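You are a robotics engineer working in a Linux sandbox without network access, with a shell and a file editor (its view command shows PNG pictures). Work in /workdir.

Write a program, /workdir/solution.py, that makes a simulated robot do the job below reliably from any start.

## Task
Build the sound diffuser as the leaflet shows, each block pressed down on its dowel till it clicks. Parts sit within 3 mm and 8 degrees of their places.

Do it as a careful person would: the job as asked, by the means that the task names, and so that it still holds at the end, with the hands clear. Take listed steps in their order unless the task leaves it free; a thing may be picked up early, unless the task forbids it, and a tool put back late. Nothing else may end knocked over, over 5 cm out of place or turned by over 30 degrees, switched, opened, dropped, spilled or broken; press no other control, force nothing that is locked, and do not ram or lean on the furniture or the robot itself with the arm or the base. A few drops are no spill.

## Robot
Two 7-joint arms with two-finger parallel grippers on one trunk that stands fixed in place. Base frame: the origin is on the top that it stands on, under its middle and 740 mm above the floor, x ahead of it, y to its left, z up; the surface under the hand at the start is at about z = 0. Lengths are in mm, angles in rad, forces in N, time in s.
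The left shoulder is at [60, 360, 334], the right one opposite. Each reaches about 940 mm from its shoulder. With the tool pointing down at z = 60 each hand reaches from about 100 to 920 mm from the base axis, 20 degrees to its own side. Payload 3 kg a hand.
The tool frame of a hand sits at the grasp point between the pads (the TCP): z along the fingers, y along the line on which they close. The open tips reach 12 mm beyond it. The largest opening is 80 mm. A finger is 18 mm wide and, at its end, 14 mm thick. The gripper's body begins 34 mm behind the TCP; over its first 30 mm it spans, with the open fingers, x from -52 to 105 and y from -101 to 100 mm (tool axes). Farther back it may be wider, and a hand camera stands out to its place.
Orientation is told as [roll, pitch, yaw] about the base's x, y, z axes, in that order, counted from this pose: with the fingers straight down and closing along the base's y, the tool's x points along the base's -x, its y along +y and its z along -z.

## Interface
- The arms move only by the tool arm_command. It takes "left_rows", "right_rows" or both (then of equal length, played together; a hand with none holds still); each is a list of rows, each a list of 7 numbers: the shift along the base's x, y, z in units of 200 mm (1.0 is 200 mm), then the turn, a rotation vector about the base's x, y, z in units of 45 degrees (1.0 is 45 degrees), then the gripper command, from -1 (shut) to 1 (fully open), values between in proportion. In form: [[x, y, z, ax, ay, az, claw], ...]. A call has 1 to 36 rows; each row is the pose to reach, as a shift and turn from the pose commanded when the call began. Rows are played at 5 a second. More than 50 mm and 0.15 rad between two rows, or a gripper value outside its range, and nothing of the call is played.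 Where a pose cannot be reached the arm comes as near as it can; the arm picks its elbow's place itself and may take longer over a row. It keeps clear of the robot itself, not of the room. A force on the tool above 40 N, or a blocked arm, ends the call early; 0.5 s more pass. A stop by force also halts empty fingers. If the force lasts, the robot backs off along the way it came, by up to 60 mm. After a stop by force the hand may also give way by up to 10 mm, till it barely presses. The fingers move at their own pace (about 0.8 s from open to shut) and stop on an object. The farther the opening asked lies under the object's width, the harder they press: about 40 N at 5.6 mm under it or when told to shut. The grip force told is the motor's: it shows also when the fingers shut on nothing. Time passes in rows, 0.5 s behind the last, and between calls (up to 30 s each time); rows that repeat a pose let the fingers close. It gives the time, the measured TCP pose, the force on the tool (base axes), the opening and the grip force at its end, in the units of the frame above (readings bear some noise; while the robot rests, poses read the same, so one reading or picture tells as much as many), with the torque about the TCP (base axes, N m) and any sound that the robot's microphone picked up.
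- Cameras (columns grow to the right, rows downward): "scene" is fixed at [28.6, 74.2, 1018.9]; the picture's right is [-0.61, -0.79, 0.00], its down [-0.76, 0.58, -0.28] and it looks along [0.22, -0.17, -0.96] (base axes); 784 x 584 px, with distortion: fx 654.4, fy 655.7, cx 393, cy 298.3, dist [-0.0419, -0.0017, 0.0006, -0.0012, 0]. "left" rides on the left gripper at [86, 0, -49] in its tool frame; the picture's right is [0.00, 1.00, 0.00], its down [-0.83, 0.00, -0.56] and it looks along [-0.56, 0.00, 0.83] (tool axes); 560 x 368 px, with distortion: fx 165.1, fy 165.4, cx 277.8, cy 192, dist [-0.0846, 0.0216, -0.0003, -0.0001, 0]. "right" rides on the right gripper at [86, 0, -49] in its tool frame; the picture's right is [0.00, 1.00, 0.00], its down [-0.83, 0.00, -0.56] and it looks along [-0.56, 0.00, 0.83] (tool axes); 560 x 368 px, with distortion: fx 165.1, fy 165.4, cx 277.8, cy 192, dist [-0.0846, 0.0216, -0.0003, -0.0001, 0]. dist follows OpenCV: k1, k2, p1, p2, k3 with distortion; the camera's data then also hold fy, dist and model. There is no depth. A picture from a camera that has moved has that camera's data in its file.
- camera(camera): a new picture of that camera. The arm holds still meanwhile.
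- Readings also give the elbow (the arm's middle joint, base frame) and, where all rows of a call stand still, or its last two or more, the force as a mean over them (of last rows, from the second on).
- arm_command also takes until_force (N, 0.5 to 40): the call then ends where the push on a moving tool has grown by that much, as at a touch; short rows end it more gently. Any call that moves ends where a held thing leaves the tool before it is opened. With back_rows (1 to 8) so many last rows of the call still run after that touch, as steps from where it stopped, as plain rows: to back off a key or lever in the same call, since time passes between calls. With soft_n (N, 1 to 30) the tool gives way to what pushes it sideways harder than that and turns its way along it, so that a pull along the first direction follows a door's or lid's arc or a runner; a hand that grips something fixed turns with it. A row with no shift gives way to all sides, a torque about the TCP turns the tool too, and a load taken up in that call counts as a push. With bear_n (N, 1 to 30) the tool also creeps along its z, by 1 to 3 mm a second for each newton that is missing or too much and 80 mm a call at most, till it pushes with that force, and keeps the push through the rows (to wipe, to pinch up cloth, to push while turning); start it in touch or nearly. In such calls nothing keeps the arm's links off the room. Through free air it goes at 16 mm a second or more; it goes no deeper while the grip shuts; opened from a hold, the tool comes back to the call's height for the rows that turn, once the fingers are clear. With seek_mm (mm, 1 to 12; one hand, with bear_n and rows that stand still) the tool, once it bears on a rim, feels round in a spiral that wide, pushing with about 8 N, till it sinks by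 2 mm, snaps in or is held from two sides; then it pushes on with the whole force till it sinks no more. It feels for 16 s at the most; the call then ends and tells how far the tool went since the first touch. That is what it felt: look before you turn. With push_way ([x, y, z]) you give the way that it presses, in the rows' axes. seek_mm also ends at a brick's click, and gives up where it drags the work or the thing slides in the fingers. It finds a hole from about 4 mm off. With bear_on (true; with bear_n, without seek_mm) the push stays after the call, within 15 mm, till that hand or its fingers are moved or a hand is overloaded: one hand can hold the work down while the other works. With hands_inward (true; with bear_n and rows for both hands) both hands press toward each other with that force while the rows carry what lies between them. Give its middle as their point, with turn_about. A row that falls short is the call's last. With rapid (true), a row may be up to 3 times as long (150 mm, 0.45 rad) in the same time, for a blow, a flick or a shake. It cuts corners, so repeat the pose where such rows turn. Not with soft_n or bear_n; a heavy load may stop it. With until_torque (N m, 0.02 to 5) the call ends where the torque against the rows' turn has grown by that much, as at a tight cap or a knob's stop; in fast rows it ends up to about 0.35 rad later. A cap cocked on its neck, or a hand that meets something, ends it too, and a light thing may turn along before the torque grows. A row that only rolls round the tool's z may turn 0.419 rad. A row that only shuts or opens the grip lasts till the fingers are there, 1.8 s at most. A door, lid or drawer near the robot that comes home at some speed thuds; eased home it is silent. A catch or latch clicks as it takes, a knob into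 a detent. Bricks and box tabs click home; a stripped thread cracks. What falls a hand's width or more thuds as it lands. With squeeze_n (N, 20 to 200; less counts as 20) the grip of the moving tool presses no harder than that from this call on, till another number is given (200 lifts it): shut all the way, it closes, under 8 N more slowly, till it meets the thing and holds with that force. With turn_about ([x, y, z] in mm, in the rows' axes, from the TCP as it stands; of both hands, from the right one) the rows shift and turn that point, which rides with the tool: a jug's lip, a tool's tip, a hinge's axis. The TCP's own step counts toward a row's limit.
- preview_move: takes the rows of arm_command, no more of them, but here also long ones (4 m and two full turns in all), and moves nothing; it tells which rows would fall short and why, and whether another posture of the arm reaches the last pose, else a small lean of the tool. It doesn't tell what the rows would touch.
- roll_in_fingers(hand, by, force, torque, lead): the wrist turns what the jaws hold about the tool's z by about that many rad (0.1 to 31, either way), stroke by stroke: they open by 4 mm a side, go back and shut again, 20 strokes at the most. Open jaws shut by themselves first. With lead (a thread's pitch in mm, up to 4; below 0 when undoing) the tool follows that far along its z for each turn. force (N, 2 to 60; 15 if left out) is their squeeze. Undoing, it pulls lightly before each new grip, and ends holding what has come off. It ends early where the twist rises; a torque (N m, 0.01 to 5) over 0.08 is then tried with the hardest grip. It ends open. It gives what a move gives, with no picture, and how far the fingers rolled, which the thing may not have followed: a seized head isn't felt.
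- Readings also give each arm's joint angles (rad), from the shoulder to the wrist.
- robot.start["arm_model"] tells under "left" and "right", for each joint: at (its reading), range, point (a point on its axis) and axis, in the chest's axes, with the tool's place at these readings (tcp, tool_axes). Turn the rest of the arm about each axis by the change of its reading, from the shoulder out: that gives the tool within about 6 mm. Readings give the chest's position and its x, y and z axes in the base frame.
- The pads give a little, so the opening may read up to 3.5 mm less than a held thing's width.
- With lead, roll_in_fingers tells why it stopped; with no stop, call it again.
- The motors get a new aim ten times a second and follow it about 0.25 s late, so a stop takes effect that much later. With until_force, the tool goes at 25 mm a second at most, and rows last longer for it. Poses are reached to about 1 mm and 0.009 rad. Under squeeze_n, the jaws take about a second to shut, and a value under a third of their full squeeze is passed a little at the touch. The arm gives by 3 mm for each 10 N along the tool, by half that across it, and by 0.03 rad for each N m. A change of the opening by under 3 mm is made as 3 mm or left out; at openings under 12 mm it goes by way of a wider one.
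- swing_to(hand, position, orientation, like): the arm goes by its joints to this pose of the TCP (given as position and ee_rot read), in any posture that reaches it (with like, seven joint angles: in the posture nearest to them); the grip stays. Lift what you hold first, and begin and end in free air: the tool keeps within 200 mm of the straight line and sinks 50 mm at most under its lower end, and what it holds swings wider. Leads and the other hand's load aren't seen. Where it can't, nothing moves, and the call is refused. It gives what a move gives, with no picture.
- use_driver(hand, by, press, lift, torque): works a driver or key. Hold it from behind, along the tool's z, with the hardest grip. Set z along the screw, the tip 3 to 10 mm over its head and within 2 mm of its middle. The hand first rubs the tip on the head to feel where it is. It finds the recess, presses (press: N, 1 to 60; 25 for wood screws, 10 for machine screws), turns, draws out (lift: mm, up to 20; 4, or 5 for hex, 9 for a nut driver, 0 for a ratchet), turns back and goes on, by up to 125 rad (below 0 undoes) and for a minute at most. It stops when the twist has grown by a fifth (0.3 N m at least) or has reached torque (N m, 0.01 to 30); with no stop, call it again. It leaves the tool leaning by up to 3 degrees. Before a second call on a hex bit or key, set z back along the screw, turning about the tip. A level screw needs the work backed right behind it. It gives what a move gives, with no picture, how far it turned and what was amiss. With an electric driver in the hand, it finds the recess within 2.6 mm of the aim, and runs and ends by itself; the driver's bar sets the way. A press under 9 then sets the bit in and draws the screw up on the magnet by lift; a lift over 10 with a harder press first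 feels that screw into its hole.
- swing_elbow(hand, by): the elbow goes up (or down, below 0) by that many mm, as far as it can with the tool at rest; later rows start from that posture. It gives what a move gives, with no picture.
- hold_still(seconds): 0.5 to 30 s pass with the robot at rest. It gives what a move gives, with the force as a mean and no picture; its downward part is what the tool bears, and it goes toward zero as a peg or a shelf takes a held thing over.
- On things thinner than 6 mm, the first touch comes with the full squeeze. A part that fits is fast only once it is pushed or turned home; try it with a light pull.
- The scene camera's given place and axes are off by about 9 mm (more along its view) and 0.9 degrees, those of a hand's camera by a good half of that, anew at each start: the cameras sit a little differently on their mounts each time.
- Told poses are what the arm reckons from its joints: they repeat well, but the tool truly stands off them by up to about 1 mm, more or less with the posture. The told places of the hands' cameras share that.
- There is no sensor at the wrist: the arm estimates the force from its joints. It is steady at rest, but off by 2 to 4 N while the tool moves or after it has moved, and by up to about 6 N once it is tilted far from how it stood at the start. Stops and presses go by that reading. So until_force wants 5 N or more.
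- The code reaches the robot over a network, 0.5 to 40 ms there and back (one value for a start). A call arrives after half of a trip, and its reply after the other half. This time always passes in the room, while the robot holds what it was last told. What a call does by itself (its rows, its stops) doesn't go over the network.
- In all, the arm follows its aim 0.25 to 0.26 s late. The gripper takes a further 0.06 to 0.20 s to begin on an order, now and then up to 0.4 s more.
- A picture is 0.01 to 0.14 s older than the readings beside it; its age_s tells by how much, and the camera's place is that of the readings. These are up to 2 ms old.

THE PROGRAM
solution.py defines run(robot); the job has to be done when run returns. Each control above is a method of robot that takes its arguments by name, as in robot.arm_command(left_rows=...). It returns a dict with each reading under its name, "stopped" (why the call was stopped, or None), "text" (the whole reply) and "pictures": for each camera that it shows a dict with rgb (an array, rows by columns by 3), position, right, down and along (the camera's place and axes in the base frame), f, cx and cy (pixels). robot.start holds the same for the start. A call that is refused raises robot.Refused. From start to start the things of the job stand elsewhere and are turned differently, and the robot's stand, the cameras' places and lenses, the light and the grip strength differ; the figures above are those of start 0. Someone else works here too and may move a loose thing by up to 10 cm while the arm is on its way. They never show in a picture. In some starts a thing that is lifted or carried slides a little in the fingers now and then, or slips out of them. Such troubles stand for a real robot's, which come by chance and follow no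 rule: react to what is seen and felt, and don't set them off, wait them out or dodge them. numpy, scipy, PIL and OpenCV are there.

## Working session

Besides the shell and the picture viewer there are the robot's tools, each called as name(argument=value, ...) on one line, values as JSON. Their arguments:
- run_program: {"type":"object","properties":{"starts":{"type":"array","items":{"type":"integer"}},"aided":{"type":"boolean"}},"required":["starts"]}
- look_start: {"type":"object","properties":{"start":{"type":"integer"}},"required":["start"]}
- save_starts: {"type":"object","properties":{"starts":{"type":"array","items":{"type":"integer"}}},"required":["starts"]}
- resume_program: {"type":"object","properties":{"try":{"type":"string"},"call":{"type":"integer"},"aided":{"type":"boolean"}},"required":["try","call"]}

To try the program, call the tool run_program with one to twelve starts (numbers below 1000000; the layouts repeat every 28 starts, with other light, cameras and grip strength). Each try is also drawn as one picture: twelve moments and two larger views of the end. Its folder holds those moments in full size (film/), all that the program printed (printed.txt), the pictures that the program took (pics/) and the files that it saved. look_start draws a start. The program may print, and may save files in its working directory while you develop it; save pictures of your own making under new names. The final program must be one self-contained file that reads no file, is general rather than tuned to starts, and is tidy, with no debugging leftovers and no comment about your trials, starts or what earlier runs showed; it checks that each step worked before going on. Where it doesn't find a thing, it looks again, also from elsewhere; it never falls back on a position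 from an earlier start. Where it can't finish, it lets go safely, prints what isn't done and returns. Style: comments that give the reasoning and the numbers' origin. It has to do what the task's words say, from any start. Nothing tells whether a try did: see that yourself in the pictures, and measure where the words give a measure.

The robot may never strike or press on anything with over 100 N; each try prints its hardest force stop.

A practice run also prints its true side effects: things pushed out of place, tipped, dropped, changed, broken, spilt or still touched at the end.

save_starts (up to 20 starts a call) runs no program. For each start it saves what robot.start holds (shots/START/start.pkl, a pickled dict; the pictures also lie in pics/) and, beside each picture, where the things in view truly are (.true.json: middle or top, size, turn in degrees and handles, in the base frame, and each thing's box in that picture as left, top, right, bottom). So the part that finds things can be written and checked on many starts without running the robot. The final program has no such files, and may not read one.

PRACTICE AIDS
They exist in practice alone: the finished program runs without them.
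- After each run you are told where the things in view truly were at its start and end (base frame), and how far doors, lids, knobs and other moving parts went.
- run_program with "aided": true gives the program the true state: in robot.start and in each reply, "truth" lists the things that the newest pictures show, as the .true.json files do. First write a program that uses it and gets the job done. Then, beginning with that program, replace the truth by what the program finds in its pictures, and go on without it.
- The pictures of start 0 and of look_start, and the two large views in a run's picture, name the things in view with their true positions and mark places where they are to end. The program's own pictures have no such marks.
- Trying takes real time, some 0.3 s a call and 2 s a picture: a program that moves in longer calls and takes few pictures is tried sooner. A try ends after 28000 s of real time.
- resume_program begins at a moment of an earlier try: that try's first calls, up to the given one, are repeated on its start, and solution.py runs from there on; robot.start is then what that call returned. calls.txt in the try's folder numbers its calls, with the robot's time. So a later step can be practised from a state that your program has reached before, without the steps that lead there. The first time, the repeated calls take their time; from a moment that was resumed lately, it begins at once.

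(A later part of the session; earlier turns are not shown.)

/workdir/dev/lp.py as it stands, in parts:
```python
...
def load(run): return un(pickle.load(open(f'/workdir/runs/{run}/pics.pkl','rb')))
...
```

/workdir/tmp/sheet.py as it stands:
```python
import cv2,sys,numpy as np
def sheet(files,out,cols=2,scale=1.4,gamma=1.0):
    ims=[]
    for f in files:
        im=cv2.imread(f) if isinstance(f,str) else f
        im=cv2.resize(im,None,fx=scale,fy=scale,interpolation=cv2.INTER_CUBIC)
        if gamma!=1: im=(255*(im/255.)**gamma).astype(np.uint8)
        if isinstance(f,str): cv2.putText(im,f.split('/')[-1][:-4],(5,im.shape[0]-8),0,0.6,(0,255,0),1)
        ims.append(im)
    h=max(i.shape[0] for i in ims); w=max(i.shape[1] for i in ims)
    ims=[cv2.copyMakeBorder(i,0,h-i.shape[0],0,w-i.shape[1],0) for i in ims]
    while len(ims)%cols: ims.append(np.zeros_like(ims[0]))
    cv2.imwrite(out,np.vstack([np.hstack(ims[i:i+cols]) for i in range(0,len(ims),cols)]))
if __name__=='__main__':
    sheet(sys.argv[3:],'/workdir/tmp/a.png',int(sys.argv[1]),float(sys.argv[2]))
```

```bash
cd /workdir/src; cat e_job.py; cat ../dev/lp.py
```

```text
# ---------------------------------------------------------------------------------------- the job

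# Places of the left hand's camera (x, y, z, yaw and tilt in degrees); the right hand's are their mirror images.
# The overview covers the bench from above, the side views add its near corners from elsewhere.
OVERVIEW = [(340, 330, 390, 0, 25), (290, 0, 420, 0, 25), (290, -130, 380, -60, 20), (170, -60, 340, -90, 10)]
SIDE_VIEWS = [(330, 160, 330, 0, 10), (220, 570, 360, 50, 25)]
# These are counted from the board's middle and face three ways, which sets the mount's error apart.
AROUND_BOARD = [(0, 60, 250, -90, 10), (50, 0, 250, -160, 10), (-40, 0, 240, 0, 0)]
TOUCH = 10      # N; the force reading is off by up to 6 N while the tool moves
LIKELY = 0.3    # least score of a block in the pictures


class Builder:
    def __init__(self, robot):
        self.robot = robot
        self.arms = [Arm(robot, 'right'), Arm(robot, 'left')]
        self.arm = None     # the arm at work; the other one is parked
        self.bench = Bench(self.arms)
        self.grip = None    # the grip by which a block is held just now
        self.hold = None    # and that block, in the tool frame

    # ---- getting about

    def to_gate(self, arm):
        """The gate between work and parking place is higher than the leaflet and clear of the arm's column."""
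        gate = np.array([420, arm.side * 560, 400, arm.side * 0.5, 0, 0])
        arm.opening = 80.0
        if arm.facing is not None:      # by the joints, so that the work begins in the usual posture
            arm.swing(arm.solve(gate[None])[1][0])
            arm.facing = None
        else:
            way = self.bench.route(arm, arm.pose, gate, gripper(80) + FITTINGS) if arm is self.arm else None
            arm.travel(*(way or [arm.pose + UP * max(0, gate[2] - arm.pose[2]), gate]))

    def park(self, arm, work=(260, 0)):
        """Reach out to the arm's own side, with the shoulder's narrow side towards the other hand's work."""
        if arm.facing is None:
            self.to_gate(arm)
        facing = arm.bearing(np.array(work))
        # The first joint points at the work or away from it, whichever is nearer to the arm's own side. The
        # upper arm leans away from the work, and the third joint turns the forearm out to the side.
        first = wrap(0.7 - arm.side * facing, np.pi) - 0.7
        lean, third = -0.4 * np.cos(first + arm.side * facing), -np.pi / 2 - first
        arm.swing(np.array([first, lean, third, 1.85 - lean * np.cos(third), 0, 1.3, 0]))
        arm.facing = facing
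        if arm is self.arm:
            self.arm = None

    def use(self, arm, work=(260, 0)):
        """Give the bench to this arm. The other's shoulder is in the way of work within 260 mm of its column."""
        other = next(other for other in self.arms if other is not arm)
        work = np.array(work[:2])
        if other.facing is None or (np.linalg.norm(work - other.shoulder[:2]) < 260
                                    and abs(other.bearing(work) - other.facing) > 0.3):
            self.park(other, work)
        if arm is not self.arm:
            self.to_gate(arm)
            self.arm = arm

    def by_turns(self):
        return sorted(self.arms, key=lambda arm: arm is not self.arm)

    def look_from(self, stations, origin=(0, 0)):
        arm, views = self.arm, []
        arm.opening = 80.0
        for x, y, z, yaw, tilt in stations:
            pose = np.array([origin[0] + x, origin[1] + arm.side * y, z, arm.side * np.radians(yaw), 0, np.radians(tilt)])
            pose[:3] -= tool_axes(pose) @ CAMERA
            way = self.bench.route(arm, arm.pose, pose, gripper(80) + FITTINGS)
            if way and arm.can_follow(way):
                arm.travel(*way)
                views.append(arm.look())
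        return views

    # ---- finding things

    def get_bearings(self):
        """Calibrate both cameras on the board, read the leaflet and list the blocks."""
        bench, views = self.bench, []
        for arm in self.arms:
            self.use(arm)
            for stations in (OVERVIEW, SIDE_VIEWS + OVERVIEW, OVERVIEW):
                own = self.look_from(stations)[-len(OVERVIEW):]
                count, place = max((find_dowels(view) for view in own[1:]), key=lambda found: found[0])
                if count > 10:
                    own += self.look_from(AROUND_BOARD, place)
                    place = calibrate(own[1:], place)
                    if place is not None:
                        break
            else:
                raise Trouble('the backboard was not found')
            views += own
        bench.board = Board(place)
        for arm in self.arms[::-1] + [None]:
            leaflet = read_leaflet(views)
            if leaflet and self.suits_dowels(leaflet[0], views):
                break
            if arm is None:
                raise Trouble('the leaflet could not be read')
            self.use(arm)
            views += self.look_from([(x, y, 330, yaw, 25) for x, y, yaw in ((300, 0, -90), (300, -150, -120), (330, 100, -60))])
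        bench.board.design, bench.leaflet = leaflet[0], [leaflet[1]]
        self.survey(views)

    def suits_dowels(self, design, views):
        """Whether the cells that the plan leaves empty are just those without a dowel."""
        board = self.bench.board
        dowels = CELLS @ turn(board.place[2]).T + [*board.place[:2], DOWEL_TOP - 1]
        colours = np.array([view.colour(dowels) + 8 for view in views[-len(AROUND_BOARD):] if view.sees(dowels).all()])
        if not len(colours):
            return True
        warm = np.log(colours[..., 0] / colours[..., 2]).mean(0)
        empty = np.array([kind is None for kind in design])
        return not empty.all() and warm[empty].max(initial=-np.inf) < warm[~empty].min()

    def survey(self, views=()):
        """List the loose blocks anew, with more pictures from other places as long as one is missing."""
        views = list(views)
        if views and self.take_stock(views):
            return
        first, second = self.by_turns()
        stations = [(first, OVERVIEW), (first, SIDE_VIEWS), (second, SIDE_VIEWS + OVERVIEW)]
        for arm, places in stations[bool(views):]:
            self.use(arm)
            views += self.look_from(places)
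            if self.take_stock(views):
                return

    def take_stock(self, views):
        """Returns whether every block that the plan still needs was found."""
        bench, board = self.bench, self.bench.board
        close = sorted(views, key=lambda view: np.linalg.norm(view.eye[:2] - board.place[:2]))[:3]
        if not board.follow(close, [], 8) and not board.follow(close[:1], [], 105):
            return False
        seated, blocks = board.blocks(), []
        for kind in reversed(HEIGHT):   # tall ones first, as they hide the low ones
            found = []
            for block in candidates(views, kind, seated + blocks) if board.open_cells(kind) else []:
                taken = bench.leaflet + seated + blocks + found
                if block.score > LIKELY and all(box.gap(block) > -4 for box in taken):
                    found.append(block)
            blocks += found[:len(board.open_cells(kind))]
        for block in blocks:
            for earlier in bench.blocks:    # a block that hasn't moved has its hole where it had it
                along = earlier.axes[:, 2] @ block.axes[:, 2]
                if np.linalg.norm(earlier.centre - block.centre) < 4 and abs(along) > 0.9:
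                    block.sure = min(earlier.sure, 2) * np.sign(along)
            find_hole(block, views, seated + [other for other in blocks if other is not block])
        bench.blocks = blocks
        sheet = bench.leaflet[0]
        columns = np.array([arm.shoulder[:2] for arm in self.arms])
        spots = flat_spots(views, blocks, [board.slab(), *seated, sheet], np.array([*columns, *(box.centre[:2] for box in blocks + [sheet])]))
        bench.spots = spots[np.linalg.norm(spots[:, None, :2] - columns, axis=-1).min(1) > 190]
        return len(blocks) == sum(len(board.open_cells(kind)) for kind in HEIGHT)

    def look_for_hole(self, block):
        """Look at the ends of a lying block till it is clear which of them has the hole."""
        others = self.bench.others(block) + self.bench.board.blocks()
        ends = [block.centre + 160 * end * block.axes[:, 2] for end in (1, -1)]
        for arm, (x, y, _), yaw in itertools.product(self.by_turns(), ends, (0, -90)):
            if block.sure >= 1:
                return
            self.use(arm)
            for view in self.look_from([(x, arm.side * y, 230, yaw, 25)]):
                seen = follow(block, view, others)
                find_hole(seen, [view], others)
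                block.axes, block.sure = seen.axes, seen.sure

    # ---- one move

    def checked(self, move):
        """Find the move's waypoints, and ask the robot whether its arm can follow them."""
        grip, arm, route = move.grip, move.grip.arm, self.bench.route
        move.way_on = route(arm, grip.pose, move.pose, gripper(grip.width) + FITTINGS + [grip.hold])
        if move.way_on is None or not self.bench.within_reach(arm, np.array([grip.pose, move.pose])).all():
            return False
        self.use(arm, grip.pose)
        move.way_in = route(arm, arm.pose, grip.pose, gripper(80) + FITTINGS)
        if move.way_in is None:
            return False
        way = [*move.way_in, grip.pose, move.way_on[0]]
        if arm.can_follow(way + move.way_on[1:] + [move.pose]):
            return True
        self.bench.failed.append((arm, move.pose if arm.can_follow(way) else grip.pose))
        return False

    def pick(self, move):
        """Go down on the block in stages, with a picture at each, since someone may move it meanwhile."""
        grip, arm, bench = move.grip, self.arm, self.bench
        block, hold, pose = grip.block, grip.hold, grip.pose
        others = bench.others(block) + bench.board.blocks()
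        arm.opening = grip.opening
        bench.failed.append((arm, pose))    # till it has worked
        arm.travel(*move.way_in)
        over_top = block.top + 10 - placed(gripper(grip.opening)[:4], pose[None]).bottom.min()
        for height in (over_top, 0, None):
            block = follow(block, arm.look(), others)
            if block.score < LIKELY or np.linalg.norm(block.centre - grip.block.centre) > 8:
                raise Trouble(f'a {block.kind} block is no longer where it was')
            pose = pose_for(hold, block, pose)
            if height is None:
                break
            arm.travel(pose + UP * (arm.pose[2] - pose[2]))
            if not arm.move(pose + UP * height, step=5, until_force=TOUCH) and arm.pose[2] > pose[2] + 2.5:
                raise Trouble(f'the hand met something on its way down to a {block.kind} block')
        if np.linalg.norm(pose[:2] - arm.pose[:2]) > 3.5:
            raise Trouble(f'a {block.kind} block moved between the fingers')
        arm.set_opening(0)
        if abs(arm.read('gripper_width') + 0.5 - grip.width) > 1.5:     # the pads give by about half a millimetre
            arm.set_opening(grip.opening)
            raise Trouble(f'the fingers did not close squarely on a {block.kind} block')
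        # The fingers centre the block and square it up; only its place along the pads is left to chance.
        hold.centre = block.held_at(arm.measured()).centre * [1, 0, 1]
        self.grip, self.hold = grip, hold
        bench.blocks.remove(grip.block)
        bench.failed.pop()

    def held_block(self):
        pose = self.arm.measured()
        return self.hold.carried(pose[:3], tool_axes(pose))

    def check_hold(self):
        """Take a picture and measure how the block sits in the fingers, where it may slide or swivel."""
        if self.arm.read('gripper_width') < self.grip.width - 10:
            raise Trouble(f'a {self.hold.kind} block slipped out of the fingers')
        view, pose, block = self.arm.look(), self.arm.measured(), self.held_block()
        axes = tool_axes(pose)
        shifts = grid(-16, 17, -16, 17, 0, 1.5).reshape(-1, 3)[:, [0, 2, 1]] @ axes.T
        spins = np.outer(np.arange(-8, 9) * 0.04, axes[:, 1])
        stayed = refine(block, [view], [], (1, 0.7, 1, 0.003, 0.008, 0.003), axes)
        slid = refine(scan(block, [view], [], shifts, spins), [view], [], (2, 0.7, 2, 0.003, 0.04, 0.003), axes)
        found = slid if slid.score > stayed.score + 0.1 else stayed
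        if found.score > LIKELY:
            self.hold = found.held_at(pose)
        return view

    def let_go(self, opening):
        """Open, and rise clear. Returns the block as it should now stand."""
        block = self.held_block()
        self.arm.set_opening(opening)
        self.grip = self.hold = None
        self.arm.rise(raised(self.arm.pose, gripper(80) + FITTINGS)[2])
        return block

    def put_down(self, move):
        arm, bench = self.arm, self.bench
        target = move.grip.hold.carried(move.pose[:3], tool_axes(move.pose))
        bench.failed.append((arm, move.pose))   # till it has worked
        clear = arm.move(move.pose + UP * 30, step=5, until_force=TOUCH)
        self.check_hold()
        pose = pose_for(self.hold, target, move.pose)
        if clear:   # the last leg aims below the bench and ends at the touch
            arm.travel(pose + UP * (arm.pose[2] - pose[2]))
            arm.move(pose - UP * 8, step=2.5, until_force=TOUCH)
        if not -6 < self.held_block().bottom < 8:   # a tray's floor is at 4 mm, its rim at 12
            raise Trouble(f'a {target.kind} block found no flat place to stand')
        bench.failed.pop()
        target.centre = self.let_go(move.grip.width + 16).centre
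        block = follow(target, arm.look(), bench.blocks + bench.board.blocks())
        if block.score < LIKELY:
            raise Trouble(f'a {block.kind} block did not stay where it was put')
        bench.blocks.append(block)

    def aim(self, move):
        """The tool's pose with the block on its seat, from one picture of both the block and the board."""
        board = self.bench.board
        view = self.check_hold()
        if not board.follow([view], self.bench.blocks + [self.held_block()], 6):
            board.follow([view], self.bench.blocks + [self.held_block()], 105)
            raise Trouble('the board is no longer where it was')
        seat = board.block(move.cell)
        sideways = move.grip.hold.carried(move.pose[:3], tool_axes(move.pose)).axes[:, 0] @ seat.axes
        seat.axes = seat.axes @ turn(np.round(np.arctan2(sideways[1], sideways[0]) / (np.pi / 2)) * np.pi / 2)
        return pose_for(self.hold, seat, move.pose)

    def push(self, force):
        """Push straight down up to that force. Returns how far the block then stands above the board."""
        self.arm.move(self.arm.pose - UP * (self.held_block().bottom - BOARD_TOP + 14), step=2.5, until_force=force)
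        return self.held_block().bottom - BOARD_TOP

    def insert(self, move):
        """Lower the block between its neighbours onto the dowel, and press till it clicks."""
        arm, board = self.arm, self.bench.board
        dowel = DOWEL_TOP - BOARD_TOP
        way = [np.r_[0.7 * away, height + past, 0, 0, 0] for height, away in board.rims(move.cell) for past in (5, -3)]
        way += [UP * (dowel + 5), UP * -4]
        self.bench.failed.append((arm, move.pose))  # till it has worked
        seat = self.aim(move)
        arm.travel(seat + way[0] + UP * (arm.pose[2] - seat[2] - way[0][2]))
        arm.move(seat + way[0] + 3 * UP, step=5, until_force=TOUCH)
        arm.clicked = False
        for attempt in range(7):
            # If it didn't go in, the aim is off by more than the picture shows: try round about.
            seat = self.aim(move) + np.r_[0.8 * RING[3 * attempt % 8] * (attempt > 0), 0, 0, 0]
            arm.travel(seat + way[0])
            arm.move(*(seat + offset for offset in way[1:]), step=2.5, until_force=12)
            short = self.held_block().bottom - BOARD_TOP
            if short > dowel + 4 and attempt > 1:       # again on a neighbour's rim: feel for the gap
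                arm.play(np.tile(arm.pose, (3, 1)), bear_n=14, seek_mm=3, push_way=[0, 0, -1])
                short = self.push(12)
            if 5 < short < dowel + 4:                   # on the dowel's chamfer it may just need another push
                short = self.push(16)
            if 5 < short < dowel + 4:                   # on its tip: feel for the hole
                arm.play(np.tile(arm.pose, (3, 1)), bear_n=16, seek_mm=3, push_way=[0, 0, -1])
                short = self.held_block().bottom - BOARD_TOP
            for force in (26, 34):                      # the catch takes at 20 to 30 N
                if short <= 5 and not arm.clicked:
                    self.push(force)
            if arm.clicked:
                break
            arm.rise(seat[2] + way[0][2])
        else:
            raise Trouble(f'a {self.hold.kind} block would not go down on its dowel')
        self.bench.failed.pop()
        block = self.let_go(move.grip.width + 4)
        board.seated.add(move.cell)
        view = arm.look()
        board.follow([view], self.bench.blocks, 10)
        if not self.is_seated(move.cell, [view]):
            board.seated.remove(move.cell)
            raise Trouble(f'a {block.kind} block is not on its dowel after the click')

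    def is_seated(self, cell, views):
        """Whether the pictures show the cell's block within the 3 mm and 8 degrees that the task allows."""
        board = self.bench.board
        block = board.block(cell)
        others = [board.block(other) for other in board.seated - {cell}] + self.bench.blocks
        found = refine(block, views, others, (1, 1, 1, 1e-3, 1e-3, 0.03))
        return (found.score > LIKELY and np.linalg.norm(found.centre - block.centre) < 3
                and found.axes[:, 0] @ block.axes[:, 0] > np.cos(np.radians(8)))

    def carry(self, move):
        self.arm.travel(*move.way_on)
        if move.cell is None:
            self.put_down(move)
        else:
            self.insert(move)

    def clear_hand(self, at_once=False):
        """After trouble: rise, and put down what the fingers may still hold, on a free spot or at once."""
        arm = self.arm
        if self.grip and arm.read('gripper_width') < self.grip.width - 10:
            self.grip = self.hold = None
        if not self.grip:
            arm.rise(raised(arm.pose, gripper(80) + FITTINGS)[2])
            return
        parts = gripper(self.grip.width) + FITTINGS + [self.hold]
        arm.rise(raised(arm.pose, parts)[2])
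        for move in self.bench.onto_spots(self.grip) * (not at_once):
            move.way_on = self.bench.route(arm, arm.pose, move.pose, parts)
            if move.way_on and arm.can_follow([*move.way_on, move.pose]):
                self.carry(move)
                return
        arm.move(arm.pose - UP * self.held_block().bottom, step=3, until_force=TOUCH)
        self.let_go(self.grip.width + 8)

    # ---- the whole

    def advance(self, kind):
        blocks = [block for block in self.bench.blocks if block.kind == kind]
        for block in blocks:
            if abs(block.axes[2, 2]) < 0.5:
                self.look_for_hole(block)
        moves = self.bench.moves(blocks)
        move = next(filter(self.checked, itertools.islice(moves, 150)), None)
        if move is None:
            self.bench.failed.clear()
            raise Trouble(f'no {kind} block can be taken')
        self.pick(move)
        self.carry(move)

    def build(self):
        self.get_bearings()
        board, troubles, upset = self.bench.board, 0, False
        for _ in range(80):     # 18 blocks, a few second grips, and ample spare
            kind = next((kind for kind in HEIGHT if board.open_cells(kind)), None)
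            if kind is None:
                return
            try:
                if upset:
                    self.clear_hand()
                    self.survey()
                    upset = False
                before = len(board.seated)
                self.advance(kind)
                troubles *= len(board.seated) == before
            except (Trouble, self.robot.Refused) as trouble:
                print(f'{trouble}; looking again')
                troubles, upset = troubles + 1, True
                if troubles == 8:
                    break
        raise Trouble(f'the {kind} blocks could not all be put on')

    def finish(self):
        """Let go, look the work over and take the hands clear. Returns the cells that lack their block."""
        board, views = self.bench.board, []
        for attempt in range(4):
            try:
                if self.arm:
                    self.clear_hand(at_once=attempt > 1)
                    if board and board.design:
                        views = self.look_from([(0, 0, 330, 0, 10), (0, 0, 330, -90, 10)], board.place)
                    self.park(self.arm)
            except (Trouble, self.robot.Refused) as trouble:
                print(trouble)
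        if not board or not board.design:
            return None
        if views:
            board.follow(views, [], 10)
        return [cell for cell, kind in enumerate(board.design)
                if kind and (cell not in board.seated or views and not self.is_seated(cell, views))]


def run(robot):
    builder = Builder(robot)
    try:
        builder.build()
    except (Trouble, robot.Refused) as trouble:
        print(f'Stopping: {trouble}.')
    lacking = builder.finish()
    if lacking is None:
        print('Not done: no block is on the board.')
    elif lacking:
        design = builder.bench.board.design
        print('Not done:', ', '.join(f'{design[cell]} block in row {cell // 5 + 1}, column {cell % 5 + 1}' for cell in lacking))
    else:
        print('Done: every block has clicked onto its dowel.')
import pickle,sys,numpy as np,cv2
sys.path.insert(0,'/workdir/tmp')
from main import *
from sheet import sheet
np.set_printoptions(precision=2,suppress=True,linewidth=200)
def un(o):
    if isinstance(o,dict) and '__' in o:
        x=object.__new__(globals()[o['__']]); x.__dict__.update({k:un(v) for k,v in o.items() if k!='__'}); return x
    if isinstance(o,dict): return {k:un(v) for k,v in o.items()}
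    if isinstance(o,list): return [un(v) for v in o]
    return o
def load(run): return un(pickle.load(open(f'/workdir/runs/{run}/pics.pkl','rb')))
def view(p): return View(p['pic'],p['cal'],[part.carried(p['pose'][:3],tool_axes(p['pose'])) for part in gripper(p['width'])])
def draw(p,boxes=(),scale=2,gamma=.6,board=False,crop=None):
    v=view(p); im=cv2.resize(p['pic']['rgb'][...,::-1],None,fx=scale,fy=scale,interpolation=cv2.INTER_CUBIC); im=np.ascontiguousarray((255*(im/255.)**gamma).astype(np.uint8))
    def dots(P,c):
        for u,w in (v.project(P)+.5)*scale-.5: cv2.circle(im,(int(round(u)),int(round(w))),0,c,1)
    for b in boxes:
        P,W=b.edges(2); dots(P[v.sees(P,[b])],(0,255,0))
    if board:
        P,W,bx=p['board'].model([])(p['board'].place); dots(P[v.sees(P,bx+list(boxes))],(255,0,255))
    if crop: im=im[crop[1]*scale:crop[3]*scale,crop[0]*scale:crop[2]*scale].copy()
    return im
def held(p): return p['hold'].carried(p['pose'][:3],tool_axes(p['pose']))
```

```bash
cd /workdir/runs; for r in 018_start0 018_start2 018_start17 018_start5; do echo == $r; grep -n "TROUBLE\|STOCK\|PREVIEW" $r/trace.txt | cut -c1-420; done
```

```text
== 018_start0
36:STOCK True 14 17s d(361,195,51)0.57/3.7 d(361,269,52)0.57/3.2 d(360,118,53)0.54/6.3 d(360,-325,52)0.47/2.9 d(360,-401,52)0.45/2.0 r(285,119,40)0.64/7.7 r(286,-326,41)0.54/4.1 r(359,-250,40)0.50/4.8 r(284,-401,41)0.43/1.4 h(285,194,26)0.73/4.7 h(285,270,26)0.68/3.3 h(130,96,19)L0.60/0.9 h(285,-251,29)0.56/4.9 h(368,596,26)0.45/0.4 p(212,145,15)0.61/5.4 p(137,232,11)0.54/2.7 p(211,-250,16)0.53/5.9 p(211,-327,15)0.49
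50:TROUBLE a pale block is no longer where it was
61:STOCK True 4 7s d(362,-325,51)0.62/2.9 d(360,193,53)0.58/2.8 d(363,-399,51)0.51/2.6 d(361,120,54)0.51/3.7 d(271,468,20)L0.47/0.2 r(287,123,44)0.77/1.1 r(287,-327,42)0.59/3.2 r(363,-252,40)0.49/1.5 r(286,-397,39)0.47/0.5 h(286,195,28)0.68/3.0 h(132,101,21)L0.65/0.5 h(286,271,28)0.64/3.1 h(212,-396,26)0.55/0.5 h(288,-251,28)0.52/3.1 p(139,235,16)0.65/0.7 p(212,147,15)0.63/2.9 p(212,-251,15)0.52/3.4 p(212,-327,15)0.5
68:TROUBLE the hand met something on its way down to a pale block
79:STOCK True 4 9s d(361,194,53)0.62/3.3 d(363,-329,53)0.59/0.8 d(361,120,54)0.52/3.7 d(271,468,20)L0.48/0.4 d(363,-398,51)0.47/2.6 r(286,123,44)0.75/2.3 r(287,-327,41)0.57/3.2 r(363,-251,39)0.49/3.0 r(286,-396,39)0.45/0.9 h(286,195,28)0.70/3.0 h(286,271,28)0.63/3.0 h(132,101,21)L0.63/0.9 h(212,-396,27)0.55/0.9 h(288,-251,28)0.53/3.1 p(139,235,15)0.65/1.4 p(213,148,15)0.62/2.9 p(212,-251,15)0.52/3.4 p(212,-327,15)0.5
95:TROUBLE a pale block is no longer where it was
106:STOCK True 4 8s d(360,-401,53)0.73/1.2 d(359,-326,53)0.73/1.3 d(360,118,53)0.71/4.5 d(361,269,51)0.66/1.5 d(360,194,52)0.60/4.0 r(284,-326,40)0.80/3.1 r(359,-250,41)0.74/1.2 r(285,119,41)0.71/2.6 r(284,-401,40)0.66/0.9 h(285,269,27)0.79/2.9 h(130,97,18)L0.77/0.4 h(285,194,28)0.76/4.0 h(209,-401,28)0.75/0.8 h(285,-250,29)0.71/2.9 p(137,231,12)0.78/1.3 p(209,-251,16)0.73/2.8 p(212,145,15)0.69/4.0 p(209,-326,15)0.63
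129:TROUBLE a pale block found no flat place to stand
148:STOCK True 3 7s d(359,203,52)0.69/0.5 d(362,-326,51)0.60/2.2 d(360,124,53)0.56/1.1 d(358,282,52)0.54/0.3 d(271,430,21)L0.51/0.2 r(283,123,39)0.73/0.6 r(287,-327,41)0.56/3.2 r(357,-258,39)0.53/1.5 r(286,-397,39)0.47/0.4 h(129,102,21)L0.84/0.0 h(281,201,27)0.81/0.4 h(281,280,27)0.74/0.3 h(287,-252,28)0.49/3.3 h(374,596,26)0.42/0.1 p(207,149,14)0.75/0.3 p(212,-322,14)0.53/1.1 p(212,-251,15)0.52/3.4 p(547,-359,14)0.3
156:TROUBLE a pale block is no longer where it was
166:STOCK True 4 8s d(359,-325,53)0.69/3.3 d(359,-401,53)0.69/1.2 d(354,268,51)0.67/1.1 d(357,117,53)0.67/2.6 d(356,193,52)0.64/2.0 r(284,-325,41)0.78/3.1 r(354,-258,42)0.72/2.7 r(282,116,41)0.70/2.6 r(284,-400,41)0.69/0.9 h(279,267,27)0.81/1.4 h(280,191,28)0.77/2.0 h(130,97,19)L0.74/0.4 h(209,-400,29)0.73/0.8 h(284,-250,29)0.70/3.0 p(209,-251,16)0.72/2.8 p(209,-325,16)0.72/0.8 p(208,141,16)0.69/2.0 p(548,-371,14)0.6
243:TROUBLE a pale block is no longer where it was
254:STOCK True 4 8s d(356,193,53)0.57/3.3 d(358,121,56)0.56/1.7 d(363,-331,52)0.55/0.9 d(355,268,52)0.53/2.5 d(363,-400,51)0.49/0.6 r(283,120,44)0.75/1.1 r(287,-327,42)0.58/1.2 r(357,-258,39)0.54/1.5 r(286,-397,39)0.47/0.4 h(281,192,27)0.71/3.0 h(280,268,28)0.64/2.5 h(132,101,21)L0.59/0.5 h(288,-251,28)0.47/3.2 h(369,597,26)0.43/0.5 p(212,-251,15)0.52/3.4 p(212,-327,15)0.50/1.1
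267:TROUBLE a pale block is no longer where it was
278:STOCK True 4 8s d(362,-326,51)0.59/0.9 d(356,192,53)0.54/3.3 d(358,120,55)0.53/3.4 d(363,-399,51)0.50/1.2 d(355,268,52)0.49/3.4 r(284,120,44)0.75/2.3 r(288,-327,41)0.62/2.5 r(358,-258,39)0.55/3.0 r(287,-397,39)0.45/0.8 h(281,192,28)0.70/3.0 h(280,269,29)0.63/3.1 h(132,101,20)L0.59/1.0 h(212,-397,26)0.58/0.5 h(288,-252,28)0.49/3.2 p(212,-251,15)0.52/3.4 p(212,-327,15)0.49/2.2
346:TROUBLE a pale block would not go down on its dowel
354:TROUBLE a pale block found no flat place to stand
362:TROUBLE a pale block found no flat place to stand
370:TROUBLE a pale block found no flat place to stand
378:TROUBLE a pale block found no flat place to stand
386:TROUBLE a pale block found no flat place to stand
387:TROUBLE the pale blocks could not all be put on
395:TROUBLE a pale block found no flat place to stand
403:TROUBLE a pale block found no flat place to stand
== 018_start2
36:STOCK True 14 18s d(359,-224,53)0.70/3.8 d(359,220,54)0.65/5.3 d(359,295,54)0.62/2.9 d(360,-300,51)0.58/2.5 d(360,370,53)0.49/2.3 r(285,-224,39)0.73/4.4 r(285,-299,39)0.70/2.0 r(360,-149,40)0.65/5.6 r(285,220,41)0.63/6.7 h(209,-300,27)0.72/2.5 h(210,220,29)0.71/6.7 h(285,-149,28)0.69/4.6 h(284,295,29)0.68/4.2 h(284,370,29)0.60/2.5 p(43,223,13)0.74/2.4 p(220,299,17)0.66/4.3 p(209,-224,15)0.64/4.7 p(209,-149,15)0.60
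157:TROUBLE the board is no longer where it was
177:STOCK True 4 11s d(358,221,54)0.76/3.3 d(360,-224,52)0.74/3.9 d(360,-299,51)0.67/3.0 d(359,296,54)0.54/3.3 d(360,371,53)0.53/3.2 r(285,-224,39)0.85/3.9 r(360,-148,40)0.77/4.2 r(285,-299,39)0.75/3.2 r(284,220,42)0.62/3.2 h(209,221,29)0.82/2.9 h(209,-299,26)0.73/3.3 h(284,296,29)0.70/3.0 h(285,-148,27)0.69/3.7 h(284,371,29)0.66/3.0 p(219,300,17)0.77/2.8 p(114,-162,10)0.75/3.7
316:TROUBLE a honey block is no longer where it was
327:STOCK True 4 8s d(358,221,55)0.80/3.3 d(358,296,55)0.70/3.3 d(360,-224,53)0.66/3.9 d(360,-300,51)0.66/3.0 d(360,371,53)0.57/3.2 r(463,305,39)0.81/3.0 r(285,-224,39)0.80/3.8 r(285,-300,39)0.71/3.3 r(359,-148,41)0.59/4.2 h(284,296,29)0.75/3.0 h(209,-300,26)0.72/3.3 h(285,-149,26)0.71/3.5 h(284,371,30)0.70/2.8
408:TROUBLE a honey block is no longer where it was
419:STOCK True 4 7s d(360,-224,53)0.74/3.3 d(360,296,52)0.66/2.9 d(360,220,53)0.65/3.9 d(359,-300,52)0.59/3.3 d(361,372,51)0.49/2.7 r(464,303,37)0.72/2.9 r(285,-224,40)0.67/3.2 r(359,-150,40)0.66/3.5 r(285,-299,39)0.59/2.8 h(285,-149,28)0.74/2.9 h(209,-300,27)0.69/2.9
== 018_start17
36:STOCK True 14 17s d(359,-325,52)0.69/2.8 d(360,269,54)0.62/2.8 d(360,194,54)0.61/3.6 d(360,-400,52)0.61/1.7 d(360,120,54)0.61/7.0 r(284,-325,40)0.78/3.0 r(359,-250,41)0.72/4.7 r(286,120,40)0.72/8.1 r(284,-400,39)0.64/1.5 h(285,195,29)0.80/4.9 h(285,270,29)0.76/2.9 h(117,136,19)L0.73/0.4 h(209,-400,27)0.72/1.5 h(285,-249,29)0.70/3.4 p(209,-325,14)0.73/3.4 p(131,236,14)0.72/2.5 p(209,-250,15)0.70/5.5 p(225,175,15)0.
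155:TROUBLE the board is no longer where it was
163:TROUBLE a pale block found no flat place to stand
171:TROUBLE a pale block found no flat place to stand
178:TROUBLE the right hand stopped on its way (out of reach)
185:TROUBLE the right hand stopped on its way (out of reach)
205:STOCK True 3 35s d(360,-326,52)0.74/2.3 d(361,270,52)0.69/3.1 d(360,120,53)0.68/4.3 d(361,-402,51)0.63/1.9 d(360,194,53)0.57/4.0 r(285,-327,39)0.86/2.3 r(285,120,40)0.75/4.4 r(360,-251,39)0.74/2.4 r(285,-402,39)0.62/1.6 h(285,195,28)0.78/3.8 h(285,270,28)0.76/3.4 h(285,-251,27)0.74/2.2 h(117,136,19)L0.73/0.4 h(363,597,27)0.49/0.1 p(465,276,14)0.71/0.7 p(414,-463,20)L0.44/0.3
213:TROUBLE a pale block is no longer where it was
223:STOCK True 4 8s d(360,-400,51)0.68/3.1 d(361,270,52)0.68/3.1 d(360,119,54)0.65/4.5 d(359,-325,52)0.62/3.3 d(555,-347,51)0.60/0.5 r(285,-324,40)0.79/3.1 r(360,-249,40)0.76/3.2 r(285,120,41)0.69/4.2 r(284,-400,39)0.67/2.5 h(286,270,28)0.78/3.3 h(285,194,29)0.77/4.0 h(117,136,20)L0.77/0.6 h(209,-400,27)0.75/0.8 h(285,-249,28)0.74/2.8 p(466,277,13)0.73/1.5 p(209,-325,15)0.70/0.8
378:TROUBLE the hand met something on its way down to a honey block
389:STOCK True 4 7s d(360,120,53)0.74/4.5 d(360,-400,52)0.70/3.1 d(361,196,52)0.66/1.6 d(360,270,51)0.63/3.1 d(359,-325,52)0.59/3.3 r(284,-400,40)0.80/2.9 r(360,-250,41)0.78/3.2 r(463,281,36)0.74/2.9 r(285,119,41)0.73/4.6 h(285,194,28)0.77/4.0 h(285,270,27)0.77/3.1 h(64,-127,25)0.75/1.8 h(285,-249,28)0.74/2.9 h(209,-400,27)0.73/1.5
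== 018_start5
36:STOCK True 14 17s d(365,194,52)0.52/3.5 d(366,269,52)0.51/2.8 d(361,-325,52)0.51/3.3 d(366,119,52)0.48/6.1 d(360,-401,52)0.46/1.7 r(290,119,40)0.71/8.2 r(288,-325,40)0.58/3.3 r(359,-250,41)0.57/4.8 r(284,-401,40)0.48/1.6 h(290,269,29)0.73/3.2 h(290,194,28)0.73/5.2 h(233,103,21)L0.59/0.3 h(284,-250,29)0.57/5.9 h(212,-401,27)0.55/1.5 p(116,188,13)0.74/2.6 p(214,193,15)0.70/4.8 p(213,-326,14)0.65/3.9 p(212,-250,15)0.
180:TROUBLE a red block moved between the fingers
191:STOCK True 4 10s d(363,-326,51)0.74/2.8 d(365,196,54)0.65/3.2 d(364,121,53)0.60/3.6 d(365,-401,51)0.55/0.6 d(364,272,53)0.48/3.1 r(289,-400,39)0.80/0.3 r(488,164,37)0.72/2.3 r(363,-249,40)0.72/3.5 r(290,120,40)0.67/3.5 h(288,-250,26)0.75/1.3 h(290,196,28)0.72/3.0 h(290,271,29)0.69/3.0 h(233,104,21)L0.59/0.3 h(498,524,26)0.30/0.1 p(213,-326,14)0.66/3.0
205:TROUBLE a pale block is no longer where it was
216:STOCK False 4 10s d(363,-325,51)0.74/2.8 d(364,196,54)0.70/3.2 d(364,121,53)0.61/3.6 d(364,271,54)0.54/3.3 d(365,-401,52)0.54/1.2 r(289,-401,38)0.82/0.6 r(363,-249,39)0.75/3.5 r(488,164,37)0.72/2.3 r(290,120,40)0.69/3.5 h(288,-250,25)0.78/2.5 h(290,196,29)0.76/3.0 h(289,271,29)0.68/3.0 h(233,104,21)L0.60/0.3 p(213,-326,13)0.66/3.0
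222:STOCK False 6 12s d(363,-325,51)0.74/2.8 d(364,121,53)0.54/4.6 d(365,-401,52)0.54/1.7 d(365,196,54)0.50/4.4 d(367,272,52)0.44/4.4 r(289,-401,38)0.82/0.8 r(487,162,38)0.71/3.0 r(363,-249,40)0.69/3.6 r(290,120,40)0.66/4.5 h(287,-250,26)0.69/3.4 h(234,103,21)L0.62/0.3 h(289,271,26)0.52/4.1 h(290,196,29)0.52/4.2 p(213,-326,13)0.66/3.0
239:STOCK True 12 17s d(360,-399,53)0.58/2.9 d(365,270,53)0.57/5.7 d(366,194,52)0.56/6.4 d(361,-325,53)0.49/5.4 d(366,119,52)0.46/7.5 r(290,119,40)0.71/7.6 r(285,-399,41)0.62/2.5 r(359,-249,40)0.61/6.1 r(487,162,38)0.55/4.3 h(290,195,27)0.67/6.5 h(289,270,27)0.61/5.5 h(210,-399,28)0.60/1.8 h(285,-250,27)0.55/5.6 h(234,103,23)L0.52/0.3 p(209,-325,17)0.60/2.8
516:TROUBLE a red block is no longer where it was
527:STOCK False 4 8s d(365,196,52)0.73/2.8 d(464,271,49)0.68/3.0 d(365,122,52)0.62/3.6 d(364,272,52)0.61/3.3 d(364,-401,52)0.49/0.6 r(323,-345,38)0.85/0.5 r(290,121,39)0.81/3.5 r(488,164,37)0.77/2.3 r(363,-249,39)0.67/3.4
533:STOCK False 6 9s d(465,270,48)0.71/4.0 d(365,122,52)0.59/4.6 d(365,196,52)0.58/4.0 d(364,271,52)0.56/4.6 d(364,-401,52)0.49/1.2 r(323,-345,38)0.85/1.1 r(488,163,38)0.74/3.0 r(290,120,40)0.74/4.5 r(363,-249,39)0.72/3.6
550:STOCK True 12 16s d(466,269,47)0.64/5.2 d(359,-400,54)0.62/2.9 d(365,195,51)0.56/5.5 d(365,270,52)0.54/5.7 d(365,120,52)0.50/7.5 r(290,119,40)0.77/7.6 r(319,-343,41)0.65/3.1 r(359,-249,41)0.58/6.1 r(487,161,39)0.51/4.3 h(209,-400,29)0.55/1.8
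554:   PREVIEW left [[420.8, 559.8, 399.6, 0.5, 0.0, 0.0], [201.59, -400.55, 148.92, -3.12, -0.0, -0.26], [201.59, -400.55, 48.35, -3.12, -0.0, -0.26], [201.59, -400.55, 178.8, -3.12, -0.0, -0.26], [277.29, -59.1, 178.8, -3.11, 0.0, -0.26], [277.29, -59.1, 63.8, -3.11, 0.0, -0.26]] [-0.52 -0.46  0.01  2.36  0.01  1.24 -0.01] t: row 7, 8, 9 (row 7: the arm would meet the other arm; short by 78.0 mm and 0.279 rad; anot
555:   PREVIEW left [[420.8, 559.8, 399.6, 0.5, 0.0, 0.0], [201.59, -400.55, 148.92, -3.12, -0.0, -0.26], [201.59, -400.55, 48.35, -3.12, -0.0, -0.26], [201.59, -400.55, 178.8, -3.12, -0.0, -0.26]] [-0.52 -0.46  0.01  2.36  0.01  1.24 -0.01] t: row 7, 8, 9 (row 7: the arm would meet the other arm; short by 78.0 mm and 0.279 rad; no clear posture reaches the last pose from here; it does with the tool turned by [-0.
```

```bash
cd /workdir/dev; cat > c1.py <<'E'
from lp import *
for r in ['016_start0','018_start0','018_start2','018_start17','018_start5']:
    P=load(r)
    for a in ('right','left'):
        p=[p for p in P if p['arm']==a][0]
        print(r,a,p['cal'].mount[:3],p['cal'].mount[3:]*1000,p['cal'].board_colour, [i for i,p in enumerate(P[:30]) if p['arm']==a])
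E
python c1.py; head -70 ../runs/018_start0/trace.txt | cut -c1-220
```

```text
016_start0 right [-7.04  7.9  -3.97] [ 3.61  7.23 -2.54] [111.64 113.27 108.12] [0, 1, 2, 3, 4, 5, 6]
016_start0 left [1.37 0.81 7.74] [-7.19 -3.59 -8.26] [105.34 112.26 112.39] [7, 8, 9, 10, 11, 12, 13, 14, 15, 16, 17, 18, 19, 20, 21, 22, 23, 24, 25, 26, 27, 28, 29]
018_start0 right [-6.46  7.46 -4.03] [ 2.76  5.57 -3.1 ] [86.94 87.1  82.85] [0, 1, 2, 3, 4, 5, 6, 26, 27, 28, 29]
018_start0 left [-3.95  0.41  1.13] [-15.7   16.49  -4.72] [100.41 107.54 107.73] [7, 8, 9, 10, 11, 12, 13, 14, 15, 16, 17, 18, 19, 20, 21, 22, 23, 24, 25]
018_start2 right [0.45 1.22 0.88] [-7.75 -6.21 -3.99] [ 97.35 108.86 109.09] [0, 1, 2, 3, 4, 5, 6, 21, 22, 23, 24, 25, 26, 27, 28, 29]
018_start2 left [1.7  2.54 1.16] [-1.8  -5.49 -6.43] [93.81 96.79 93.62] [7, 8, 9, 10, 11, 12, 13, 14, 15, 16, 17, 18, 19, 20]
018_start17 right [ 2.85  5.85 -4.15] [ 3.56 -1.07  3.88] [94.46 97.13 93.15] [0, 1, 2, 3, 4, 5, 6, 21, 22, 23, 24, 25, 26, 27, 28, 29]
018_start17 left [ 6.08  4.86 -0.73] [ 2.82  3.86 -0.81] [106.5  112.92 115.45] [7, 8, 9, 10, 11, 12, 13, 14, 15, 16, 17, 18, 19, 20]
018_start5 right [ 6.24  8.31 -1.43] [ 2.6   4.49 -4.65] [83.25 88.72 87.52] [0, 1, 2, 3, 4, 5, 6, 21, 22, 23, 24, 25, 26, 27, 28, 29]
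018_start5 left [-0.01 -2.2  -9.34] [ -8.32  -2.3  -15.17] [88.55 92.38 92.23] [7, 8, 9, 10, 11, 12, 13, 14, 15, 16, 17, 18, 19, 20]
      3.9 l 16 [420.  560.  400.    0.5   0.    0. ]  err [-0.9   0.2   0.   -0.17] F [-0.5  1.1  0. ] w 80.1  
   swing left [-2.08  0.4   0.51  1.5   0.    1.3   0.  ] [-2.02  0.39  0.44  1.5   0.03  1.3  -0.02] None
     11.3 r 12 [ 420.  -560.   400.    -0.5    0.     0. ]  err [0.2  0.6  0.3  0.06] F [1.  0.8 0.5] w 80.1  
     13.8 r 9 [ 397.23 -330.    309.25    0.      0.      0.44]  err [-0.33  1.2  -0.75  0.12] F [-0.4  1.5 -1.5] w 80.1  
   pic 0 look_from
     17.4 r 11 [347.23   0.   339.25   0.     0.     0.44]  err [ 0.27 -0.7   0.25  0.05] F [2.9 1.6 0.2] w 80.1  
   pic 1 look_from
     20.4 r 11 [322.03 185.47 304.54   1.05   0.     0.35]  err [ 0.57 -0.87  0.06  0.14] F [-0.2  2.4  1. ] w 80.1  
   pic 2 look_from
     23.2 r 7 [170.   136.18 276.81   1.57   0.     0.17]  err [ 0.   -0.08  0.09 -0.05] F [ 1.4 -0.4  2. ] w 80.1  
   pic 3 look_from
     26.4 r 8 [252.   -49.82 186.81   1.57   0.     0.17]  err [ 0.3   0.32 -0.21  0.03] F [-1.2  1.1  0.8] w 80.1  
   pic 4 look_from
     29.5 r 12 [230.41 -39.94 186.81   2.79   0.     0.17]  err [0.89 0.74 0.39 0.08] F [ 0.7 -0.2 -0.7] w 80.1  
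   pic 5 look_from
     34.9 r 24 [298. -66. 191.   0.   0.   0.]  err [ 0.5   0.9   0.3  -0.23] F [-0.4  0.2  0.2] w 80.1  
   pic 6 look_from
     40.6 r 16 [ 420.  -560.   400.    -0.5    0.     0. ]  err [0.1  0.3  0.3  0.34] F [1.5 0.4 0. ] w 80.1  
   swing right [-2.08  0.4   0.51  1.5   0.    1.3   0.  ] [-2.02  0.39  0.44  1.5   0.03  1.3  -0.02] None
   swing left [-0.51 -0.46  0.    2.36  0.    1.24 -0.01] [-0.53 -0.46  0.02  2.36  0.    1.24 -0.01] None
     50.3 l 9 [397.23 330.   309.25   0.     0.     0.44]  err [0.67 1.5  1.05 0.22] F [-2.5  0.8 -0.5] w 80.1  
   pic 7 look_from
     53.9 l 11 [347.23   0.   339.25   0.     0.     0.44]  err [0.57 1.1  0.25 0.22] F [-0.7  0.5 -2. ] w 80.1  
   pic 8 look_from
     56.9 l 11 [ 322.03 -185.47  304.54   -1.05    0.      0.35]  err [ 0.47  0.97 -0.44  0.13] F [-1.4  0.7  0.4] w 80.1  
   pic 9 look_from
     59.8 l 7 [ 170.   -136.18  276.81   -1.57    0.      0.17]  err [ 0.2   1.48 -0.11  0.31] F [-0.7  1.1  0. ] w 80.1  
   pic 10 look_from
     62.4 l 6 [250.   -86.18 186.81  -1.57   0.     0.17]  err [-0.1   0.58  0.39  0.27] F [-1.3 -0.9 -0.9] w 80.1  
   pic 11 look_from
     65.5 l 12 [228.41 -96.06 186.81  -2.79   0.     0.17]  err [0.59 0.36 0.29 0.14] F [-1.1  0.9 -1.6] w 80.1  
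   pic 12 look_from
     71.0 l 24 [296. -70. 191.   0.   0.   0.]  err [0.5 0.6 0.4 0.4] F [-2.1  0.9 -0.6] w 80.1  
   pic 13 look_from
  board [256.19 -71.21  -2.39] True 0.1s
STOCK True 14 17s d(361,195,51)0.57/3.7 d(361,269,52)0.57/3.2 d(360,118,53)0.54/6.3 d(360,-325,52)0.47/2.9 d(360,-401,52)0.45/2.0 r(285,119,40)0.64/7.7 r(286,-326,41)0.54/4.1 r(359,-250,40)0.50/4.8 r(284,-401,41)0.43/1.4
   swing right [ 0.62 -0.4  -2.2   1.62  0.    1.3   0.  ] [ 0.58 -0.43 -2.14  1.62 -0.04  1.3   0.02] None
MOVE left pale [ 211.25 -250.96   16.92] [ 211.25 -250.96   29.32   -3.12    0.     -0.  ] 54.0 -> 9 [ 279.41 -150.25   44.9    -3.18    0.     -0.  ] cost 4.1 cpu 36
    112.0 l 26 [ 211.25 -250.96  147.     -3.12    0.     -0.  ]  err [ 0.65  0.46  0.1  -0.13] F [-1.1  1.7 -1.4] w 53.9  
   pic 14 pick
  follow pale [ 210.43 -248.22   16.98] d [-0.83  2.75  0.06] score 0.62 sure 5.9
    113.0 l 1 [ 210.43 -248.22  147.     -3.06    0.     -0.  ]  err [0.67 0.12 0.3  0.1 ] F [-3.   0.6 -0.5] w 53.9  
    117.5 l 20 [ 210.43 -248.22   51.48   -3.06    0.     -0.  ] {'until_force': 10} err [ 0.27  0.42  0.12 -0.02] F [-1.3  1.7 -1.4] w 53.9  
   pic 15 pick
  follow pale [ 211.85 -247.83   16.95] d [ 1.42  0.39 -0.03] score 0.33 sure 5.9
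    118.3 l 1 [ 211.85 -247.83   51.48   -3.08    0.     -0.  ]  err [0.75 0.63 0.22 0.45] F [-3.3  0.5 -0.8] w 53.9  
    119.9 l 5 [ 211.85 -247.83   29.35   -3.08    0.     -0.  ] {'until_force': 10} err [0.75 0.33 0.35 0.57] F [ 0.5 -0.1 -1.3] w 53.9  
   pic 16 pick
  follow pale [ 197.57 -249.49   17.02] d [-14.28  -1.67   0.07] score 0.58 sure 5.9
TROUBLE a pale block is no longer where it was
    121.3 l 3 [ 211.85 -247.83  147.     -3.08    0.     -0.  ]  err [0.65 0.53 0.5  0.05] F [-2.1  0.4 -1.3] w 53.9  
    127.4 l 26 [397.23 330.   309.25   0.     0.     0.44]  err [0.57 0.7  0.65 0.34] F [-2.8 -0.9 -1.9] w 80.1  
   pic 17 look_from
    130.3 l 11 [347.23   0.   339.25   0.     0.     0.44]  err [-0.23 -0.2   0.35  0.05] F [-1.6 -0.6 -1.5] w 80.1  
   pic 18 look_from
    133.3 l 11 [ 322.03 -185.47  304.54   -1.05    0.      0.35]  err [ 0.97  0.47 -0.44  0.28] F [-1.1  1.6  0.3] w 80.1  
   pic 19 look_from
    135.3 l 7 [ 170.   -136.18  276.81   -1.57    0.      0.17]  err [0.7  0.38 0.39 0.33] F [-1.9  1.1 -1. ] w 80.1  
   pic 20 look_from
  board [257.87 -69.11  -2.3 ] True 0.1s
STOCK True 4 7s d(362,-325,51)0.62/2.9 d(360,193,53)0.58/2.8 d(363,-399,51)0.51/2.6 d(361,120,54)0.51/3.7 d(271,468,20)L0.47/0.2 r(287,123,44)0.77/1.1 r(287,-327,42)0.59/3.2 r(363,-252,40)0.49/1.5 r(286,-397,39)0.47/0.5 
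MOVE left pale [ 212.41 -251.4    15.46] [ 221.4  -251.02   27.86    0.04    0.     -0.  ] 54.0 -> 9 [ 280.86 -157.1    44.9    -1.61    0.      0.  ] cost 6.2 cpu 46
    149.7 l 15 [ 221.4  -251.02  147.      0.04    0.     -0.  ]  err [0.4  0.42 0.3  0.17] F [-1.   1.6 -1.6] w 53.9  
   pic 21 pick
  follow pale [ 210.23 -251.7    15.5 ] d [-2.18 -0.3   0.04] score 0.64 sure 3.4
    150.6 l 1 [ 219.21 -251.12  147.      0.06   -0.      0.  ]  err [ 0.89  0.32 -0.    0.31] F [-1.5  0.1 -1. ] w 53.9  
    154.1 l 20 [ 219.21 -251.12   50.      0.06   -0.      0.  ] {'until_force': 10} err [ 0.59  0.42 31.4   0.19] F [-2.  0. -1.] w 53.9  ["left hand out of reach, approached as far as the arm can: row 15 (row 15: the a
TROUBLE the hand met something on its way down to a pale block
    155.5 l 2 [ 219.8  -250.7   147.32    0.07   -0.     -0.01]  err [0.3  0.2  0.58 0.  ] F [-2.1 -0.1 -0.5] w 53.9  
    160.1 l 18 [397.23 330.   309.25   0.     0.     0.44]  err [-0.83  0.1  -0.05 -0.16] F [-2.4  0.9 -1.7] w 80.1  
```

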